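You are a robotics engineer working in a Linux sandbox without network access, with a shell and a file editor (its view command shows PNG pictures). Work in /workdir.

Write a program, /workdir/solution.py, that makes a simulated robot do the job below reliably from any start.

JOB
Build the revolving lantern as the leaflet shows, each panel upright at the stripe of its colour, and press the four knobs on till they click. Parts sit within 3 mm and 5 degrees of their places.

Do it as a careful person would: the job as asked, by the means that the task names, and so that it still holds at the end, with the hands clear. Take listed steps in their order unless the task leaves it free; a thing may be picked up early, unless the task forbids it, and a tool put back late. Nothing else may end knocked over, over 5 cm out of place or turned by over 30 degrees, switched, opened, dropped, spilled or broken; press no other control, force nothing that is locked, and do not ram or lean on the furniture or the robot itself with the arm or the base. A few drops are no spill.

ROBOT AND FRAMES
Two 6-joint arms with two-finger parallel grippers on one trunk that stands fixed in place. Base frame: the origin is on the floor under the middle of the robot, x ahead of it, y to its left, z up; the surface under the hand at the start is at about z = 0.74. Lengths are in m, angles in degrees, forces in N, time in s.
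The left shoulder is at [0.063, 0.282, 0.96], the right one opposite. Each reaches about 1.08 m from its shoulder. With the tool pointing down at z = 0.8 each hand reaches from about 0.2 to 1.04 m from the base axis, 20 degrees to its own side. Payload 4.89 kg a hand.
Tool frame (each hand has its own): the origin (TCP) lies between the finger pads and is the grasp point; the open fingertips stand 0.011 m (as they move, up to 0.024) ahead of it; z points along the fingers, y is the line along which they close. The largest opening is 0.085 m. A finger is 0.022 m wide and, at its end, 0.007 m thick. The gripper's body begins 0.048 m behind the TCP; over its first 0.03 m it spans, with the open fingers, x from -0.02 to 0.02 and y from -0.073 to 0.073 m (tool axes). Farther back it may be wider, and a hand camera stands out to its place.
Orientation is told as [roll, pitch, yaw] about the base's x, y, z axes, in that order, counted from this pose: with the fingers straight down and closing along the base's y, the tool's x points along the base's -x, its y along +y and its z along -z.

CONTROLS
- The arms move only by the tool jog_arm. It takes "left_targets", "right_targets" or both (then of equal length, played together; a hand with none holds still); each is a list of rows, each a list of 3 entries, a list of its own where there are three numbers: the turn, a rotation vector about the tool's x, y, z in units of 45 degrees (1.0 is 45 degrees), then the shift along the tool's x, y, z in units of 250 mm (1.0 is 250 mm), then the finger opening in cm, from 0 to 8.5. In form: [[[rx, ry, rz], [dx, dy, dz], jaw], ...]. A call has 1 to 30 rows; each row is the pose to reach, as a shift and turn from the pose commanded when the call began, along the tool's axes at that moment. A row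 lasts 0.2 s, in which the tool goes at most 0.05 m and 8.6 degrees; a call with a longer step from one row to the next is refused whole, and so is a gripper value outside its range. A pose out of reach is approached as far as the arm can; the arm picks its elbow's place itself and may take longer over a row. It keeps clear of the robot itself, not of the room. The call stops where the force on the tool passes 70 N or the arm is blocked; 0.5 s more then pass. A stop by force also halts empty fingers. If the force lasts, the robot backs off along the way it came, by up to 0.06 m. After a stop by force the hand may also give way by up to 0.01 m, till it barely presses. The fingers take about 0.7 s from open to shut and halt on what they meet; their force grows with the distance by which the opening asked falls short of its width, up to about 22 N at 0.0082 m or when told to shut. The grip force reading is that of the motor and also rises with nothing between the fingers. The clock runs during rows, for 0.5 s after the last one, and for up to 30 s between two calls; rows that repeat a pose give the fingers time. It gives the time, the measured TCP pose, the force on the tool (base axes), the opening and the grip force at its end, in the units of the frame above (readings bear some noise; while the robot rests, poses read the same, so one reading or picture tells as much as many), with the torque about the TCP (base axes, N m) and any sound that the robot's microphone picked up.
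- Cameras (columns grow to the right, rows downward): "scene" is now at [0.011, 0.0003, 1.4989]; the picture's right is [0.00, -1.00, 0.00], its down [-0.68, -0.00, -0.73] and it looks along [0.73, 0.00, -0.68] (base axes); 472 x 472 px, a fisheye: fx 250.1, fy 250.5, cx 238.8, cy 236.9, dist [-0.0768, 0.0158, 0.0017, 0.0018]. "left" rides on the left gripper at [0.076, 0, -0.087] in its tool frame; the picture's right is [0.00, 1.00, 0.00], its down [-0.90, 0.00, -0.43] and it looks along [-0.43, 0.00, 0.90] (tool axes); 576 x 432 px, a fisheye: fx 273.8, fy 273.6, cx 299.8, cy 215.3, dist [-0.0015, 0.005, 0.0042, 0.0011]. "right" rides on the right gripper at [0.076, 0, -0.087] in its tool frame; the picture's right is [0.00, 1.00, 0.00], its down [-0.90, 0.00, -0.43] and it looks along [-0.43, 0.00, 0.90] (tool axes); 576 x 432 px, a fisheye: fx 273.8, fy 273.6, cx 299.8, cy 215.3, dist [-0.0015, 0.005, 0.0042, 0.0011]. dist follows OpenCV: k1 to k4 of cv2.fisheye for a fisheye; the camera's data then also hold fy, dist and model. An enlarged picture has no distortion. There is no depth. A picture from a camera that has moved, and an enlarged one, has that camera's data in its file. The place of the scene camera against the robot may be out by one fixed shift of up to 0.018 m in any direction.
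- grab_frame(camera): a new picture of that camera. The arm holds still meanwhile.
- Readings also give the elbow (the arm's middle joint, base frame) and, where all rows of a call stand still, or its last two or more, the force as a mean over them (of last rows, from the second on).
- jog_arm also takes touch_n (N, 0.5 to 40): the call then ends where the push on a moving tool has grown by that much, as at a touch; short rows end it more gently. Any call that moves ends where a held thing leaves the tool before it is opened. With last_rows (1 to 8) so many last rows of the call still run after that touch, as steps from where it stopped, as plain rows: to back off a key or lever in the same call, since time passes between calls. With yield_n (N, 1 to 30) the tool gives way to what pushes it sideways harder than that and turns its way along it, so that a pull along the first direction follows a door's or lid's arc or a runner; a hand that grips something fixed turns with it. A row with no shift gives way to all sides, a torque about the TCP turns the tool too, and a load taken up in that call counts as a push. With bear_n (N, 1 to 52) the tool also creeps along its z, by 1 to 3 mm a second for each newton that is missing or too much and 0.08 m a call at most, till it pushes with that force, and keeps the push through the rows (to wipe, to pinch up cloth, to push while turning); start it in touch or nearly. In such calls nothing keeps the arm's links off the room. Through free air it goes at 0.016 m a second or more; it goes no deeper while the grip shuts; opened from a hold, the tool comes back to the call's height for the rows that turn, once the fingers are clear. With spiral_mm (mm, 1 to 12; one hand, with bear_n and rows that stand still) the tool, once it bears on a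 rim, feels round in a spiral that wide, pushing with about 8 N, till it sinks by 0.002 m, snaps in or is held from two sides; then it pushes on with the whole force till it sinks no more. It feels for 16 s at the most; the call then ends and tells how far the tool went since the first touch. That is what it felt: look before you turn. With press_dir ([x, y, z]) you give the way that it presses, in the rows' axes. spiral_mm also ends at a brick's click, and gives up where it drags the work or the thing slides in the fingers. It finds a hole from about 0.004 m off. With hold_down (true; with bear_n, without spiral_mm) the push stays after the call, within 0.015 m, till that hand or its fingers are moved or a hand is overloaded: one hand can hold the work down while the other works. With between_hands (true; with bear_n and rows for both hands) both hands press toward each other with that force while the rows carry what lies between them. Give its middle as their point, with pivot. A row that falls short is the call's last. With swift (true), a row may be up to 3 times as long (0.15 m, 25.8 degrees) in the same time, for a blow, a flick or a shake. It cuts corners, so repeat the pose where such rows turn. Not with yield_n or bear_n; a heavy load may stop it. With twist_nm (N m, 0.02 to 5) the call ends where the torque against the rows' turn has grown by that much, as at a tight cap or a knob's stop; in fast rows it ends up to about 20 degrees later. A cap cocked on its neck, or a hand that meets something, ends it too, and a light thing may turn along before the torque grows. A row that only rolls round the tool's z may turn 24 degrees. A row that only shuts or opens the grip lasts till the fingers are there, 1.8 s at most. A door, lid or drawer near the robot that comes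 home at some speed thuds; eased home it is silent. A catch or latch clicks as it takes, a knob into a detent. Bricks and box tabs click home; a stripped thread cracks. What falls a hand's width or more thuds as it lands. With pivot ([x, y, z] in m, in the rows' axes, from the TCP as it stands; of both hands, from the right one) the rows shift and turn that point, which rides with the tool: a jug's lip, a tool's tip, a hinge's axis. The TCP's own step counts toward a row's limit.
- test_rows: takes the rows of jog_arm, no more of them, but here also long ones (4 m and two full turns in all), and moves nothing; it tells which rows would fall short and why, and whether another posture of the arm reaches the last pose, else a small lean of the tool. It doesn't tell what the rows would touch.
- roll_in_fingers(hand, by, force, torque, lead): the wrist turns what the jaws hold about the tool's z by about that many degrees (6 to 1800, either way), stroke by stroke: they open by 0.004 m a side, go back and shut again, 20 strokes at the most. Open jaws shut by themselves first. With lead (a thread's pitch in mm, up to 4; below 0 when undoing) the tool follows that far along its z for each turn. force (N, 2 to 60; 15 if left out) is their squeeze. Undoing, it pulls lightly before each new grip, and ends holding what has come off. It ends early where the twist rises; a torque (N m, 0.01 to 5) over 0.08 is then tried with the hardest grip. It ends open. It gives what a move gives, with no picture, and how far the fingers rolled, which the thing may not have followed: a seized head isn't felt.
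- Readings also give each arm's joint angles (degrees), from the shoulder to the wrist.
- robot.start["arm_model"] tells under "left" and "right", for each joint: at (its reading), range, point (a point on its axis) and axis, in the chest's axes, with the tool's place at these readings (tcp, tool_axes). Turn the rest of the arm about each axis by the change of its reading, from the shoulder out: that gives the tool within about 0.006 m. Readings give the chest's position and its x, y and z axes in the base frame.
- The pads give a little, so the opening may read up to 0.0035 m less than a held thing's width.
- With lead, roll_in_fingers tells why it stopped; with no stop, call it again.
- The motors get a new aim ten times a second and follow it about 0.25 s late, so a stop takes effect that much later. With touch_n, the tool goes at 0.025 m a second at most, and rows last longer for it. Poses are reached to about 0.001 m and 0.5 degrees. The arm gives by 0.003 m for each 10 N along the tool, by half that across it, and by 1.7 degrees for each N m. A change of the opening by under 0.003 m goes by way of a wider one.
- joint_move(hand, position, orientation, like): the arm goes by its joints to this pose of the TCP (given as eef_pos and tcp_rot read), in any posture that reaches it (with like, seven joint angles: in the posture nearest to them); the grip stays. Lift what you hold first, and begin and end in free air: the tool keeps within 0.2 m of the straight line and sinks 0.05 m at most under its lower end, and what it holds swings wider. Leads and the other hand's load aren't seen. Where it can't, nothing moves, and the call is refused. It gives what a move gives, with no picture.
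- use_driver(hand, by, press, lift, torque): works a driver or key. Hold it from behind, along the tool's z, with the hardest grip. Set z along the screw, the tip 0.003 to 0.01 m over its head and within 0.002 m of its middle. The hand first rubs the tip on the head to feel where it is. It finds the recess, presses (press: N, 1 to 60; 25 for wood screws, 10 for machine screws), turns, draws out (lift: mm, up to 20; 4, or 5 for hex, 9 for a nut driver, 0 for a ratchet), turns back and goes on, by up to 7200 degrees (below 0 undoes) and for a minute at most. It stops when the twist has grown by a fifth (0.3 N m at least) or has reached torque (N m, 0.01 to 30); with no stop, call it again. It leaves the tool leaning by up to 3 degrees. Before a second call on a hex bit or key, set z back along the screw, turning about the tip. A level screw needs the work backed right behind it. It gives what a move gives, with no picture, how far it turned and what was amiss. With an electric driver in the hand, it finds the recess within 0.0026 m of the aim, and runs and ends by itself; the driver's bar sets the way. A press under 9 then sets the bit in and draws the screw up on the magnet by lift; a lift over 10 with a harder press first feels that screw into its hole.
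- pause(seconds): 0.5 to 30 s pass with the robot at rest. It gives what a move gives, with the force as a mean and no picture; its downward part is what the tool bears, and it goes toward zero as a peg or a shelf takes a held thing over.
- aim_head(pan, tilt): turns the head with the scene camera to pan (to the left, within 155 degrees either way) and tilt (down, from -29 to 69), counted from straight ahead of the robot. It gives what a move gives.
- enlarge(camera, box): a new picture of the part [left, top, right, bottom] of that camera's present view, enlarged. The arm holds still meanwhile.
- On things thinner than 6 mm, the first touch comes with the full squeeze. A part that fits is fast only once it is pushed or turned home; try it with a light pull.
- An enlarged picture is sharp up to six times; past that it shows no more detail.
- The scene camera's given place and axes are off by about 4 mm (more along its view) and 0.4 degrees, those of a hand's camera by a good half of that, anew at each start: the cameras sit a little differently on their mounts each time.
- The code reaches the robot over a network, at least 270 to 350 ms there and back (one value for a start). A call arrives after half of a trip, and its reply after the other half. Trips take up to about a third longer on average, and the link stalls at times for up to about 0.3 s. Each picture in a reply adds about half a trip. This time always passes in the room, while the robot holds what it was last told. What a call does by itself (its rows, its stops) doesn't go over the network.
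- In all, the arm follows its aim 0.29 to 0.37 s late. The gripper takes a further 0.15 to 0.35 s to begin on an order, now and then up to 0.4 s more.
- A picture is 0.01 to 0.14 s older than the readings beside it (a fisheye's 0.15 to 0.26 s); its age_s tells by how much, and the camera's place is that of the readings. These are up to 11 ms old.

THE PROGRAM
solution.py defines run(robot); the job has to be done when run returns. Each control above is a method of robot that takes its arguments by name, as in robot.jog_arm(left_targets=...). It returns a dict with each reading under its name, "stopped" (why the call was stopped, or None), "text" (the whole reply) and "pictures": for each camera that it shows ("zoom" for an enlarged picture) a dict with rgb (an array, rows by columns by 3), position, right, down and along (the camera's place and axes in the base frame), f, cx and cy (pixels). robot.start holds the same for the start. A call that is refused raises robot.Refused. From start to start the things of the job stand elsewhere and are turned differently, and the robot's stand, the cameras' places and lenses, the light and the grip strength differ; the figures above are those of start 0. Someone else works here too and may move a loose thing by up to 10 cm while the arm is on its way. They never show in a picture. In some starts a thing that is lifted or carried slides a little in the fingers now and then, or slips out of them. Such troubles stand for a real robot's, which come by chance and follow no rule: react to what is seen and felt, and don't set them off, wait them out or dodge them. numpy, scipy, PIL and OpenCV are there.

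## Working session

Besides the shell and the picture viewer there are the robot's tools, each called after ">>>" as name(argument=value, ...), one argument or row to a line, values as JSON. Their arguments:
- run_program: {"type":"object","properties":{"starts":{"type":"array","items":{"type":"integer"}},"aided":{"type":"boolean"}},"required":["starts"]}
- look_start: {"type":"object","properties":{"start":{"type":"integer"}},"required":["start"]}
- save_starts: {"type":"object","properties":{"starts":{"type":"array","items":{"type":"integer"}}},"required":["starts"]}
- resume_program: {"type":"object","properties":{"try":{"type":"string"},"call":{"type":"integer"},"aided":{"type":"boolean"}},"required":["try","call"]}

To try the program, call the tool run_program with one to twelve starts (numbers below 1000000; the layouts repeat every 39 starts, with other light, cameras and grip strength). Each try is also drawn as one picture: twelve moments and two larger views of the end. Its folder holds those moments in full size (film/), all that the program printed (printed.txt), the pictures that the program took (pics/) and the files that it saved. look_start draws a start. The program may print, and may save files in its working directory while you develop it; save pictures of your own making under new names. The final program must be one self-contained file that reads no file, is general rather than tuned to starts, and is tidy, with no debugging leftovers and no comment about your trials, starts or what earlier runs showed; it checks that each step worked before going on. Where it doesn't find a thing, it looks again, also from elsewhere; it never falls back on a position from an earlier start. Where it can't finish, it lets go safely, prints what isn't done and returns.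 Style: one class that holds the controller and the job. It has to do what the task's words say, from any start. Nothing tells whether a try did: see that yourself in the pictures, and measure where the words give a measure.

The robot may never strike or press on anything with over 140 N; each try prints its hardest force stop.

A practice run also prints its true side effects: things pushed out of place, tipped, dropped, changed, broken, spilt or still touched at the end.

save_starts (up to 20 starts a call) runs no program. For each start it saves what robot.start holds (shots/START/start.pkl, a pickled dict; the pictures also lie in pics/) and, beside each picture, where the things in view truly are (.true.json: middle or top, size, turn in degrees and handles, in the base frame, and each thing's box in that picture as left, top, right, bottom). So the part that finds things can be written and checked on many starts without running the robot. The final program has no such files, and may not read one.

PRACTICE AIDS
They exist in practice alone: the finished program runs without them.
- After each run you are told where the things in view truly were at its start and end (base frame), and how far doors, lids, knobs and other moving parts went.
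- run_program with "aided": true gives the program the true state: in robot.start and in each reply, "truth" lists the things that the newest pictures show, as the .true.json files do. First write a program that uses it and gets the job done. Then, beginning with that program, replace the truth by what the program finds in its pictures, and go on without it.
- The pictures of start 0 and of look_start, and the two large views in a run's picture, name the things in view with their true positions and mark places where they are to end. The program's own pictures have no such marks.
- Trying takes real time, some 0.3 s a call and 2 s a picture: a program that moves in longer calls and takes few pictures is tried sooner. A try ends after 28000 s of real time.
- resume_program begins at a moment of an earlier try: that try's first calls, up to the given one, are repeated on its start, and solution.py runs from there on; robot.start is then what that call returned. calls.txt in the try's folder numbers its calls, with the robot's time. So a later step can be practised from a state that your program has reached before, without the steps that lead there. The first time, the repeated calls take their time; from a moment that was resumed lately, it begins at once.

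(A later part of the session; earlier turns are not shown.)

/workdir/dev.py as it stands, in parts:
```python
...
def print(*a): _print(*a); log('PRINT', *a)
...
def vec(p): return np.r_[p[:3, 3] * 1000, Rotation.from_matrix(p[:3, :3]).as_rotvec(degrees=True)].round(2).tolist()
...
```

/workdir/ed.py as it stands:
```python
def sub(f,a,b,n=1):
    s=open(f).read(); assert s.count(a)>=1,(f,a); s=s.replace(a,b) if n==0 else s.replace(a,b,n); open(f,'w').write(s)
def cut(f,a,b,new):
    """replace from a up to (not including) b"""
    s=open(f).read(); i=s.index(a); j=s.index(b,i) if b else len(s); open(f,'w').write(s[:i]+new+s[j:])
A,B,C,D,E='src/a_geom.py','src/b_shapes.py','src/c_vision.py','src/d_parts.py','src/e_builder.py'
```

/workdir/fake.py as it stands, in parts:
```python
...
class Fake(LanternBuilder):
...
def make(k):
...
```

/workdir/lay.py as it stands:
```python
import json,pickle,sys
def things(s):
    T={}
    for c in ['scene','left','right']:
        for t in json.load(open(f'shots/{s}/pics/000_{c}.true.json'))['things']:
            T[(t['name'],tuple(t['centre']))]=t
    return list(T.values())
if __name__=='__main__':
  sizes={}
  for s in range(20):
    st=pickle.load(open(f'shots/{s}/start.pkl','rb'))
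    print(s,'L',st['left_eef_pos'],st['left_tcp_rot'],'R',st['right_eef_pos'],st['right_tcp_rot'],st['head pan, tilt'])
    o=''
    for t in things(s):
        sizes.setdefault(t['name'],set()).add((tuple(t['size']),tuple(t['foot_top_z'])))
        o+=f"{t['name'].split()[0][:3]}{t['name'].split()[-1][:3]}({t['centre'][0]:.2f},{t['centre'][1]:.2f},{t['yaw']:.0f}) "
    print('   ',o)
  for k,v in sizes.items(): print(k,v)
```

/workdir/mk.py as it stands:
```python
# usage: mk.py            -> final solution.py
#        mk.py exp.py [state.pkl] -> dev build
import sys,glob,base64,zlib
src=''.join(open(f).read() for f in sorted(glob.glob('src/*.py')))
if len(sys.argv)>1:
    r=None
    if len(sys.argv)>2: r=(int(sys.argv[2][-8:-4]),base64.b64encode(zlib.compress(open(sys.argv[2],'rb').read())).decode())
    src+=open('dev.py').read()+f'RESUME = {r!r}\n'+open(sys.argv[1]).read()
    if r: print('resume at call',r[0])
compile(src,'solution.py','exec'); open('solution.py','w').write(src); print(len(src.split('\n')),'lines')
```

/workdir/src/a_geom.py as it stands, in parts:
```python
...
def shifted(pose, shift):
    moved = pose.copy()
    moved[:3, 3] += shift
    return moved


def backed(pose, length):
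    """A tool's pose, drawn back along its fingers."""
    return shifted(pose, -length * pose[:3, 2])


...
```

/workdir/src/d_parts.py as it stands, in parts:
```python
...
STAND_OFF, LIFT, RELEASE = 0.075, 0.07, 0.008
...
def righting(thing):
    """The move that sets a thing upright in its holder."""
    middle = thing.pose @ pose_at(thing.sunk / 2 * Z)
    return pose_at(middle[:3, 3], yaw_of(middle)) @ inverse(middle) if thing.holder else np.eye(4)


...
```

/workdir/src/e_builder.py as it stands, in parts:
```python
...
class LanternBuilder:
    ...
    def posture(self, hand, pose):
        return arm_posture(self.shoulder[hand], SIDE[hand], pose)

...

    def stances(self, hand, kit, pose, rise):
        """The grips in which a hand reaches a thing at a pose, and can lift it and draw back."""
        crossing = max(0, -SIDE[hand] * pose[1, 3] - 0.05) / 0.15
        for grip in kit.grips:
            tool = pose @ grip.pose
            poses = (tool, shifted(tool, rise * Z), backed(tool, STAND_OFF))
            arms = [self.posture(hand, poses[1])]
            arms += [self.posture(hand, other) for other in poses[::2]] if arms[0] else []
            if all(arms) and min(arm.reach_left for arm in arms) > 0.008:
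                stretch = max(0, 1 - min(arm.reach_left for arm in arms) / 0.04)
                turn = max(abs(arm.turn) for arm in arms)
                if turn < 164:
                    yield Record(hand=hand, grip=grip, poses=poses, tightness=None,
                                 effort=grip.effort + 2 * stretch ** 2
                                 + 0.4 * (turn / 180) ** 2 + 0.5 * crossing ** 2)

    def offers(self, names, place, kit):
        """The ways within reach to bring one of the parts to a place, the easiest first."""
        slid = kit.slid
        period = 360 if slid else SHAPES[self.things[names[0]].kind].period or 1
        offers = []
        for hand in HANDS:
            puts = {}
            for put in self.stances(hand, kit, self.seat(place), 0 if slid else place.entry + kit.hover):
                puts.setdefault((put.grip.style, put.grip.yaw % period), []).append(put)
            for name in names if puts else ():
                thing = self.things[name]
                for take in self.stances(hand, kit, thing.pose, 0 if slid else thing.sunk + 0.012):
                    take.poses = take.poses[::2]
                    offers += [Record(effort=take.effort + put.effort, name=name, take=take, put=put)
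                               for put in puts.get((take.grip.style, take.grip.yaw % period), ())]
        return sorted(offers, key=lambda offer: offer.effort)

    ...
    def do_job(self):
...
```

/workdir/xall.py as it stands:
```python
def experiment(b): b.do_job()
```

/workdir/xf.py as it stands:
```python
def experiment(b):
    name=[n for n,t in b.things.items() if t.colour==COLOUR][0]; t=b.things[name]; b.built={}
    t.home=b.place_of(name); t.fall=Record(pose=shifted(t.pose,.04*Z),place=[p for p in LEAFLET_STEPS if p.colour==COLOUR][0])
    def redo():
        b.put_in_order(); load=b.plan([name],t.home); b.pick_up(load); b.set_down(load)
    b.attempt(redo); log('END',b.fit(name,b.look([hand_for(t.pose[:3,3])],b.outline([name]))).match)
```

```bash
cd /workdir && cat off.py && python mk.py xall.py && (timeout 560 python fake.py q 0 1 2 3 4 5 6 7 8 9 > f1.txt 2>&1 &  timeout 560 python fake.py q 10 11 12 13 14 15 16 17 18 19 > f2.txt 2>&1; wait) ; cat f1.txt f2.txt | cut -c1-200 | grep -v "^== start"
```

```text
import json,glob,time,sys,pickle,os
exec(''.join(open(f).read() for f in sorted(glob.glob('/workdir/src/*.py'))))
np.set_printoptions(precision=4,suppress=True,linewidth=170)
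_d=open('/workdir/dev.py').read(); exec(_d[_d.index('def overlay'):_d.index('class Dev')])
def pic(f):
    d=json.load(open(f.replace('.png','.json'))); d['rgb']=cv2.imread(f)[:,:,::-1].copy(); return d
def builder(f):
    b=LanternBuilder.__new__(LanternBuilder); b.__dict__.update(pickle.load(open(f,'rb'))); return b
def looks(run): return sorted(glob.glob(f'runs/{run}/look_*.pkl'))
def load(run,n):
    """builder and shots of the look that contains call n"""
    f=[f for f in looks(run) if int(f[-8:-4])>=n][0]; b=builder(f); last=int(f[-8:-4])
    calls=[l.split() for l in open(f'runs/{run}/calls.txt')]; en=[int(c[0]) for c in calls if c[-1]=='enlarge']
    zs=sorted(glob.glob(f'runs/{run}/pics/*_zoom.json'),key=lambda z:int(os.path.basename(z).split('_')[0])); en=en[len(en)-len(zs):]
    shots=[]
    for k in ([last-1,last] if last-1 in en else [last]):
        p=pic(zs[en.index(k)].replace('.json','.png'))
        h=min(HANDS,key=lambda h:np.linalg.norm(b.tool(h)[:3,3]-p['position']))
        sol=placed(b.tool(h),gripper_solids(b.gap(h))[:-3])+placed(b.tool(OTHER[h]),gripper_solids(b.gap(OTHER[h])))
        s=make_shot(p,b.tool(h),b.mount_error[h],sol); s.hand=h; s.n=k; s.picture=p; shots.append(s)
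    return b,shots
def tile(ims,cols):
    ims=ims+[ims[0]*0]*(-len(ims)%cols); return np.vstack([np.hstack(ims[i:i+cols]) for i in range(0,len(ims),cols)])
1805 lines
 SHIFT rack [0. 0. 0.] [] 0.3s
 SHIFT floor [-0.08 -0.   -0.  ] ['candle'] 24.9s
 plan  ('floor', 'right', [20.0, -30.0, 0.0], 0, np.float64(2.71)) 3.2s
 plan  ('floor', 'right', [0.0, -18.0, 0.0], 0, np.float64(0.69)) 0.1s
The lantern is built.
 calls 337 rows 2400 pics 114 74s
 SHIFT rack [0. 0. 0.] [] 0.3s
 SHIFT floor [-0.08   -0.0001 -0.    ] [] 17.0s
 plan  ('floor', 'right', [20.0, -30.0, 0.0], 0, np.float64(2.71)) 3.1s
 plan  ('floor', 'right', [0.0, -18.0, 0.0], 0, np.float64(0.69)) 0.0s
The lantern is built.
 calls 320 rows 2322 pics 109 59s
 SHIFT rack [-0.0982  0.0187 -0.    ] ['knob 0'] 5.2s
 plan  ('panel 0', 'left', [-101.0, -0.0, 3.0], 0, np.float64(1.69)) 0.9s
 SHIFT floor [-0.1485  0.0211 -0.    ] [] 9.5s
 plan  ('floor', 'right', [-40.0, -30.0, -0.0], 0, np.float64(2.8)) 2.5s
 plan green panel ('panel 3', 'left', [-102.0, -18.0, 4.0], 0, np.float64(6.4)) 1.2s
 plan  ('floor', 'right', [-0.0, -18.0, 0.0], 0, np.float64(0.69)) 0.0s
 plan  ('rack', 'left', [-11.0, -18.0, 0.0], 0, np.float64(0.68)) 0.0s
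The lantern is built.
 calls 371 rows 2818 pics 118 63s
 SHIFT rack [0. 0. 0.] [] 0.2s
 SHIFT floor [-0.1089 -0.0154 -0.    ] [] 23.5s
 plan  ('floor', 'left', [-20.0, -30.0, -0.0], 0, np.float64(2.71)) 2.0s
 plan  ('floor', 'left', [0.0, -18.0, -0.0], 0, np.float64(0.69)) 0.1s
The lantern is built.
 calls 324 rows 2401 pics 109 62s
 SHIFT rack [-0.03 -0.   -0.  ] [] 3.6s
 plan  ('panel 0', 'left', [-90.0, 0.0, 0.0], 0, np.float64(1.67)) 1.0s
 SHIFT floor [-0.04 -0.   -0.  ] [] 14.2s
 plan  ('floor', 'left', [-20.0, -30.0, 0.0], 0, np.float64(2.71)) 3.2s
 plan  ('floor', 'left', [0.0, -18.0, 0.0], 0, np.float64(0.69)) 0.1s
 plan  ('rack', 'left', [0.0, -18.0, 0.0], 0, np.float64(0.68)) 0.1s
The lantern is built.
 calls 345 rows 2371 pics 113 64s
 SHIFT rack [0. 0. 0.] [] 0.4s
 SHIFT floor [-0.08 -0.   -0.  ] [] 17.6s
 plan  ('floor', 'right', [20.0, -30.0, 0.0], 0, np.float64(2.71)) 2.7s
 plan  ('floor', 'right', [0.0, -18.0, 0.0], 0, np.float64(0.69)) 0.0s
The lantern is built.
 calls 325 rows 2421 pics 109 62s
 SHIFT rack [-0.05   -0.0009 -0.    ] [] 4.0s
 plan  ('panel 0', 'left', [-89.0, 0.0, 0.0], 0, np.float64(1.68)) 0.6s
 SHIFT floor [-0.04 -0.   -0.  ] [] 17.2s
 plan  ('floor', 'left', [-20.0, -30.0, 0.0], 0, np.float64(2.71)) 3.2s
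 plan  ('floor', 'left', [0.0, -18.0, 0.0], 0, np.float64(0.69)) 0.0s
 plan  ('rack', 'left', [1.0, -18.0, -0.0], 0, np.float64(0.68)) 0.0s
The lantern is built.
 calls 347 rows 2436 pics 113 62s
 SHIFT rack [0. 0. 0.] [] 0.3s
 SHIFT floor [-0.11    0.0001 -0.    ] [] 21.6s
 plan  ('floor', 'right', [20.0, -30.0, 0.0], 0, np.float64(2.71)) 2.6s
 plan green panel ('panel 3', 'right', [95.0, -10.0, -4.0], 0, np.float64(5.21)) 1.5s
   UNREACHABLE right [854.06, 70.74, 903.72, -126.57, 117.71, 11.07]
 plan  ('floor', 'right', [-0.0, -18.0, 0.0], 0, np.float64(0.69)) 0.0s
The lantern is built.
 calls 326 rows 2474 pics 109 71s
 SHIFT rack [-0.0393  0.0076 -0.    ] [] 3.4s
 plan  ('panel 0', 'left', [79.0, 0.0, 0.0], 0, np.float64(1.68)) 0.6s
 SHIFT floor [-0.08 -0.   -0.  ] [] 13.0s
 plan  ('floor', 'right', [20.0, -30.0, 0.0], 0, np.float64(2.71)) 2.7s
 plan  ('floor', 'right', [0.0, -18.0, 0.0], 0, np.float64(0.69)) 0.1s
 plan  ('rack', 'left', [-11.0, -18.0, 0.0], 0, np.float64(0.68)) 0.1s
The lantern is built.
 calls 346 rows 2527 pics 113 66s
 SHIFT rack [0. 0. 0.] [] 0.2s
 SHIFT floor [-0.11  0.   -0.  ] [] 21.3s
 plan  ('floor', 'left', [-20.0, -30.0, 0.0], 0, np.float64(2.71)) 2.6s
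 plan  ('floor', 'left', [-0.0, -18.0, 0.0], 0, np.float64(0.69)) 0.0s
The lantern is built.
 calls 322 rows 2314 pics 109 63s
 SHIFT rack [0. 0. 0.] [] 0.2s
 SHIFT floor [-0.06 -0.   -0.  ] [] 20.0s
 plan  ('floor', 'left', [-20.0, -30.0, 0.0], 0, np.float64(2.71)) 2.3s
 plan  ('floor', 'left', [0.0, -18.0, 0.0], 0, np.float64(0.69)) 0.0s
The lantern is built.
 calls 327 rows 2428 pics 109 60s
 SHIFT rack [0. 0. 0.] [] 0.3s
 SHIFT floor [-0.11 -0.   -0.  ] [] 18.4s
 plan  ('floor', 'left', [-20.0, -30.0, 0.0], 0, np.float64(2.71)) 2.3s
 plan  ('floor', 'left', [0.0, -18.0, 0.0], 0, np.float64(0.69)) 0.1s
The lantern is built.
 calls 322 rows 2328 pics 109 57s
 SHIFT rack [0. 0. 0.] [] 0.2s
 SHIFT floor [-0.11 -0.   -0.  ] [] 13.3s
 plan  ('floor', 'left', [-20.0, -30.0, 0.0], 0, np.float64(2.76)) 3.0s
 plan  ('floor', 'right', [0.0, -18.0, 0.0], 0, np.float64(0.69)) 0.1s
The lantern is built.
 calls 323 rows 2350 pics 109 66s
 SHIFT rack [-0.0699  0.0044 -0.    ] ['knob 3'] 5.6s
 plan  ('panel 0', 'left', [-94.0, 0.0, 3.0], 0, np.float64(1.66)) 0.8s
 SHIFT floor [-0.1     0.0001 -0.    ] [] 19.1s
 plan  ('floor', 'right', [20.0, -30.0, -0.0], 0, np.float64(2.71)) 3.0s
 plan green panel ('panel 3', 'left', [-94.0, -10.0, 4.0], 0, np.float64(5.2)) 1.2s
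 plan  ('floor', 'right', [-0.0, -18.0, 0.0], 0, np.float64(0.69)) 0.1s
 plan  ('rack', 'left', [-4.0, -18.0, 0.0], 0, np.float64(0.68)) 0.1s
The lantern is built.
 calls 375 rows 2736 pics 118 82s
 SHIFT rack [0. 0. 0.] [] 0.3s
 SHIFT floor [-0.13    0.0002 -0.    ] ['candle'] 18.2s
 plan  ('floor', 'right', [20.0, -30.0, 0.0], 0, np.float64(2.71)) 2.2s
 plan  ('floor', 'right', [-0.0, -18.0, 0.0], 0, np.float64(0.69)) 0.1s
The lantern is built.
 calls 337 rows 2422 pics 114 62s
 SHIFT rack [0. 0. 0.] [] 0.2s
 SHIFT floor [-0.06 -0.   -0.  ] [] 16.2s
 plan  ('floor', 'left', [-20.0, -30.0, 0.0], 0, np.float64(2.71)) 3.2s
 plan  ('floor', 'left', [0.0, -18.0, 0.0], 0, np.float64(0.69)) 0.1s
The lantern is built.
 calls 324 rows 2342 pics 109 64s
```

```bash
cd /workdir && grep -nE "^== start|UNREACH|lantern|Setback|Giving" f1.txt f2.txt | cut -c1-60; timeout 200 python fake.py v 7 | cut -c1-170
```

```text
f1.txt:1:== start 0 {'floor': (0.825, -0.031, 0), 'post bloc
f1.txt:6:The lantern is built.
f1.txt:8:== start 1 {'floor': (0.824, -0.02, 0), 'post block
f1.txt:13:The lantern is built.
f1.txt:15:== start 2 {'floor': (0.875, -0.12, 0), 'post bloc
f1.txt:23:The lantern is built.
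f1.txt:25:== start 3 {'floor': (0.875, 0.079, 0), 'post bloc
f1.txt:30:The lantern is built.
f1.txt:32:== start 4 {'floor': (0.825, 0.045, 0), 'post bloc
f1.txt:39:The lantern is built.
f1.txt:41:== start 5 {'floor': (0.825, -0.019, 0), 'post blo
f1.txt:46:The lantern is built.
f1.txt:48:== start 6 {'floor': (0.825, 0.043, 0), 'post bloc
f1.txt:55:The lantern is built.
f1.txt:57:== start 7 {'floor': (0.825, -0.12, 0), 'post bloc
f1.txt:62:   UNREACHABLE right [854.06, 70.74, 903.72, -126.
f1.txt:64:The lantern is built.
f2.txt:1:== start 10 {'floor': (0.825, -0.02, 0), 'post bloc
f2.txt:8:The lantern is built.
f2.txt:10:== start 11 {'floor': (0.875, 0.03, 0), 'post bloc
f2.txt:15:The lantern is built.
f2.txt:17:== start 12 {'floor': (0.825, 0.076, 0), 'post blo
f2.txt:22:The lantern is built.
f2.txt:24:== start 13 {'floor': (0.874, 0.03, 0), 'post bloc
f2.txt:29:The lantern is built.
f2.txt:31:== start 14 {'floor': (0.825, -0.082, 0), 'post bl
f2.txt:36:The lantern is built.
f2.txt:38:== start 15 {'floor': (0.824, -0.071, 0), 'post bl
f2.txt:46:The lantern is built.
f2.txt:48:== start 16 {'floor': (0.876, -0.021, 0), 'post bl
f2.txt:53:The lantern is built.
f2.txt:55:== start 17 {'floor': (0.825, 0.032, 0), 'post blo
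f2.txt:60:The lantern is built.
== start 7 {'floor': (0.825, -0.12, 0), 'post block': (0.81, -0.35, 13), 'rack': (0.791, 0.082, 5), 'frame': (0.783, -0.634, -1), 'drum': (0.955, 0.283, 0), 'candle': (0.
 SHIFT rack [0. 0. 0.] [] 0.2s
 SHIFT floor [-0.11    0.0001 -0.    ] [] 18.8s
 plan  ('floor', 'right', [20.0, -30.0, 0.0], 0, np.float64(2.71)) 2.4s
 plan candle ('candle', 'right', [0.0, 10.0, 0.0], -60, np.float64(2.42)) 3.9s
 plan drum ('drum', 'left', [0.0, -10.0, 0.0], -40, np.float64(1.86)) 1.6s
 plan green-blue post ('post 3', 'right', [102.0, 0.0, -0.0], 0, np.float64(1.63)) 1.1s
 plan yellow-green post ('post 0', 'right', [-77.0, -0.0, 0.0], 0, np.float64(1.64)) 0.8s
 plan blue-red post ('post 2', 'right', [103.0, -0.0, -0.0], 0, np.float64(1.7)) 0.8s
 plan red-yellow post ('post 1', 'right', [-76.0, 0.0, 0.0], 0, np.float64(1.56)) 0.3s
 plan blue panel ('panel 1', 'left', [-86.0, -10.0, 3.0], 0, np.float64(4.14)) 2.0s
 plan green panel ('panel 3', 'right', [95.0, -10.0, -4.0], 0, np.float64(5.21)) 1.4s
   UNREACHABLE right [854.06, 70.74, 903.72, -126.57, 117.71, 11.07]
 plan yellow panel ('panel 0', 'right', [94.0, 10.0, -4.0], 0, np.float64(2.8)) 1.8s
 plan red panel ('panel 2', 'right', [95.0, -10.0, -3.0], 180, np.float64(2.91)) 2.0s
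 plan frame ('frame', 'right', [-1.0, 0.0, 0.0], 0, np.float64(0.96)) 0.8s
 plan yellow-green knob ('knob 2', 'right', [60.0, -10.0, -0.0], -60, np.float64(2.37)) 6.3s
 plan green-blue knob ('knob 1', 'left', [0.0, -10.0, 0.0], -20, np.float64(1.9)) 5.0s
 plan red-yellow knob ('knob 0', 'left', [0.0, -10.0, 0.0], -40, np.float64(2.3)) 4.0s
 plan blue-red knob ('knob 3', 'left', [0.0, 0.0, 0.0], -20, np.float64(1.68)) 2.5s
 plan  ('floor', 'right', [-0.0, -18.0, 0.0], 0, np.float64(0.69)) 0.1s
The lantern is built.
 calls 326 rows 2474 pics 109 66s
```

```bash
cd /workdir && ls runs/023_start2/state_* runs/023_start0/state_* runs/023_start4/state_* runs/023_start6/state_* runs/024_start16/state_* | tr '\n' ' '; ls runs | tail -40 | tr '\n' ' '
```

```text
runs/023_start0/state_0066.pkl runs/023_start0/state_0083.pkl runs/023_start0/state_0099.pkl runs/023_start0/state_0117.pkl runs/023_start0/state_0134.pkl runs/023_start0/state_0150.pkl runs/023_start0/state_0166.pkl runs/023_start0/state_0182.pkl runs/023_start0/state_0200.pkl runs/023_start0/state_0216.pkl runs/023_start0/state_0232.pkl runs/023_start0/state_0240.pkl runs/023_start0/state_0260.pkl runs/023_start0/state_0279.pkl runs/023_start0/state_0296.pkl runs/023_start0/state_0313.pkl runs/023_start0/state_0328.pkl runs/023_start2/state_0062.pkl runs/023_start2/state_0105.pkl runs/023_start2/state_0125.pkl runs/023_start2/state_0143.pkl runs/023_start2/state_0161.pkl runs/023_start2/state_0178.pkl runs/023_start2/state_0194.pkl runs/023_start2/state_0210.pkl runs/023_start2/state_0226.pkl runs/023_start2/state_0244.pkl runs/023_start2/state_0252.pkl runs/023_start2/state_0272.pkl runs/023_start2/state_0277.pkl runs/023_start2/state_0291.pkl runs/023_start2/state_0310.pkl runs/023_start2/state_0326.pkl runs/023_start2/state_0341.pkl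 runs/023_start2/state_0356.pkl runs/023_start4/state_0066.pkl runs/023_start4/state_0083.pkl runs/023_start4/state_0101.pkl runs/023_start4/state_0119.pkl runs/023_start4/state_0136.pkl runs/023_start4/state_0152.pkl runs/023_start4/state_0168.pkl runs/023_start4/state_0184.pkl runs/023_start4/state_0202.pkl runs/023_start4/state_0218.pkl runs/023_start4/state_0234.pkl runs/023_start4/state_0250.pkl runs/023_start4/state_0267.pkl runs/023_start4/state_0285.pkl runs/023_start4/state_0300.pkl runs/023_start4/state_0315.pkl runs/023_start4/state_0330.pkl runs/023_start6/state_0066.pkl runs/023_start6/state_0083.pkl runs/023_start6/state_0100.pkl runs/023_start6/state_0118.pkl runs/023_start6/state_0136.pkl runs/023_start6/state_0153.pkl runs/023_start6/state_0169.pkl runs/023_start6/state_0185.pkl runs/023_start6/state_0201.pkl runs/023_start6/state_0219.pkl runs/023_start6/state_0235.pkl runs/023_start6/state_0251.pkl runs/023_start6/state_0267.pkl runs/023_start6/state_0284.pkl runs/023_start6/state_0302.pkl runs/023_start6/state_0319.pkl runs/023_start6/state_0334.pkl runs/023_start6/state_0349.pkl runs/024_start16/state_0066.pkl runs/024_start16/state_0110.pkl runs/024_start16/state_0127.pkl runs/024_start16/state_0141.pkl 018_start1 018_start11 018_start13 018_start15 018_start16 018_start19 018_start2 018_start3 018_start6 018_start7 018_start8 018_start9 019_start0 020_start0 021_start0 021_start15 021_start19 021_start2 022_start1 022_start10 022_start11 022_start12 022_start13 022_start3 022_start4 022_start5 022_start6 022_start7 022_start8 022_start9 023_start0 023_start2 023_start4 023_start6 024_start14 024_start16 024_start17 024_start2 024_start4 024_start6 
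```

```bash
cd /workdir && cat > t21.py <<'E'
from fake import *
import traceback
class F(Fake):
    def jog(s,hand,poses,**o):
        if s.posture(hand,poses[-1]) is None: traceback.print_stack(limit=5); print(vec(s.aim[hand]), s.posture(hand,s.aim[hand]).reach_left,s.posture(hand,s.aim[hand]).turn); raise SystemExit
        return Fake.jog(s,hand,poses,**o)
b=make(7); b.__class__=F; b.verbose=False; b.do_job()
E
timeout 200 python t21.py | cut -c1-200
```

```text
 SHIFT rack [0. 0. 0.] [] 0.2s
 SHIFT floor [-0.11    0.0001 -0.    ] [] 16.1s
 plan  ('floor', 'right', [20.0, -30.0, 0.0], 0, np.float64(2.71)) 2.0s
 plan green panel ('panel 3', 'right', [95.0, -10.0, -4.0], 0, np.float64(5.21)) 1.5s
[847.06, 70.19, 873.5, -125.16, 115.78, 7.45] 0.018617903394465674 72.64228988651895  File "<string>", line 1679, in attempt
  File "<string>", line 1665, in mount
  File "<string>", line 1378, in pick_up
  File "<string>", line 989, in feel
  File "/workdir/t21.py", line 5, in jog
    if s.posture(hand,poses[-1]) is None: traceback.print_stack(limit=5); print(vec(s.aim[hand]), s.posture(hand,s.aim[hand]).reach_left,s.posture(hand,s.aim[hand]).turn); raise SystemExit
```

```bash
cd /workdir && python - <<'E'
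from ed import *
sub(E,'''    def stances(self, hand, kit, pose, rise):
        """The grips in which a hand reaches a thing at a pose, and can lift it and draw back."""''','''    def stances(self, hand, kit, pose, rise, upright=np.eye(4)):
        """The grips in which a hand reaches a thing at a pose, and can lift it and draw back."""''')
sub(E,"poses = (tool, shifted(tool, rise * Z), backed(tool, STAND_OFF))","poses = (tool, shifted(upright @ tool, rise * Z), backed(tool, STAND_OFF))")
sub(E,'''                for take in self.stances(hand, kit, thing.pose, 0 if slid else thing.sunk + 0.012):
''','''                rise = 0 if slid else thing.sunk + 0.012
                for take in self.stances(hand, kit, thing.pose, rise, righting(thing)):
''')
E
timeout 200 python fake.py v 7 | grep -E "panel|UNRE|lantern" | cut -c1-170
(echo "COLOUR='blue'"; cat xf.py) > xf_.py; python mk.py xf_.py runs/023_start2/state_0244.pkl; grep -n "^== " runs/023_start2/log.txt | tail -12
```

```text
 plan blue panel ('panel 1', 'left', [-86.0, -10.0, 3.0], 0, np.float64(4.14)) 2.3s
 plan green panel ('panel 3', 'left', [-87.0, -18.0, 4.0], 0, np.float64(6.16)) 1.2s
 plan yellow panel ('panel 0', 'right', [94.0, 10.0, -4.0], 0, np.float64(2.81)) 1.9s
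 plan red panel ('panel 2', 'left', [-86.0, -10.0, 3.0], -180, np.float64(2.96)) 2.3s
The lantern is built.
resume at call 244
1812 lines
266:== DROP yellow-green post call 178 t
287:== DROP blue-red post call 194 t
308:== DROP red-yellow post call 210 t
329:== DROP blue panel call 226 t
353:== DROP green panel call 244 t
365:== DROP yellow panel call 252 t
392:== DROP red panel call 272 t
402:== DROP frame call 277 t
420:== DROP yellow-green knob call 291 t
444:== DROP green-blue knob call 310 t
464:== DROP red-yellow knob call 326 t
483:== DROP blue-red knob call 341 t
```

>>> resume_program(
  try="023_start2",
  call=244,
)

```text
start 2: the program ran to its end; ended at 1464 s after 371 calls; force stops 0; side effects: none; picture: runs/025_start2/film.png
truly, at the start (base frame, m): stub candle middle [0.814, -0.276, 0.759], turned -75.0 degrees; picture drum middle [0.913, 0.378, 0.784], turned 153.0 degrees; grooved post middle [0.722, -0.24, 0.836], turned -94.0 degrees; grooved post middle [0.718, -0.292, 0.836], turned -94.0 degrees; grooved post middle [0.715, -0.344, 0.836], turned -94.0 degrees; grooved post middle [0.711, -0.396, 0.836], turned -94.0 degrees; red blossom panel middle [0.944, 0.095, 0.813], turned -101.0 degrees; yellow butterfly panel middle [0.862, 0.11, 0.813], turned -101.0 degrees; green lotus panel middle [0.986, 0.087, 0.813], turned -101.0 degrees; blue moon panel middle [0.903, 0.103, 0.813], turned -101.0 degrees; top frame middle [0.756, -0.593, 0.744], turned -177.0 degrees; corner knob middle [0.741, 0.201, 0.752], turned 96.0 degrees; corner knob middle [0.829, 0.395, 0.752], turned -4.0 degrees; corner knob middle [0.866, 0.225, 0.752], turned -93.0 degrees; corner knob middle [0.81, 0.298, 0.752], turned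 173.0 degrees; post block middle [0.717, -0.318, 0.755], turned -94.0 degrees
truly, at the end (base frame, m): stub candle middle [0.815, -0.273, 0.759], turned -78.0 degrees; picture drum middle [0.914, 0.379, 0.784], turned 154.0 degrees; grooved post middle [0.722, -0.241, 0.836], turned -94.0 degrees; grooved post middle [0.718, -0.292, 0.836], turned -94.0 degrees; grooved post middle [0.711, -0.344, 0.837], turned -94.0 degrees; grooved post middle [0.711, -0.396, 0.836], turned -94.0 degrees; red blossom panel middle [0.851, 0.111, 0.813], turned -101.0 degrees; yellow butterfly panel middle [0.817, 0.106, 0.831], turned -101.0 degrees; green lotus panel middle [0.893, 0.103, 0.813], turned -101.0 degrees; blue moon panel middle [0.823, 0.114, 0.821], turned -100.0 degrees; top frame middle [0.756, -0.593, 0.744], turned -177.0 degrees; corner knob middle [0.723, 0.235, 0.752], turned 96.0 degrees; corner knob middle [0.829, 0.395, 0.752], turned -4.0 degrees; corner knob middle [0.866, 0.225, 0.752], turned -93.0 degrees; corner knob middle [0.81, 0.298, 0.752], turned 173.0 degrees; lantern floor middle [0.728, -0.1, 0.808], turned -90.0 degrees
Setback: panel 1 is not where it was.
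Setback: the fingers missed panel 1.
Setback: panel 1 could not be set down in its place.
Setback: panel 1 could not be set down in its place.
Setback: no hand can bring panel 1 to where it belongs.
y: experiment(b)
         ~~~~~~~~~~^^^
  File "solution.py", line 1811, in experiment
    b.attempt(redo); log('END',b.fit(name,b.look([hand_for(t.pose[:3,3])],b.outline([name]))).match)
    ~~~~~~~~~^^^^^^
  File "solution.py", line 1684, in attempt
    raise RuntimeError(f"the step '{step.__name__.replace('_', ' ')}' failed again and again")
RuntimeError: the step 'redo' failed again and again
```

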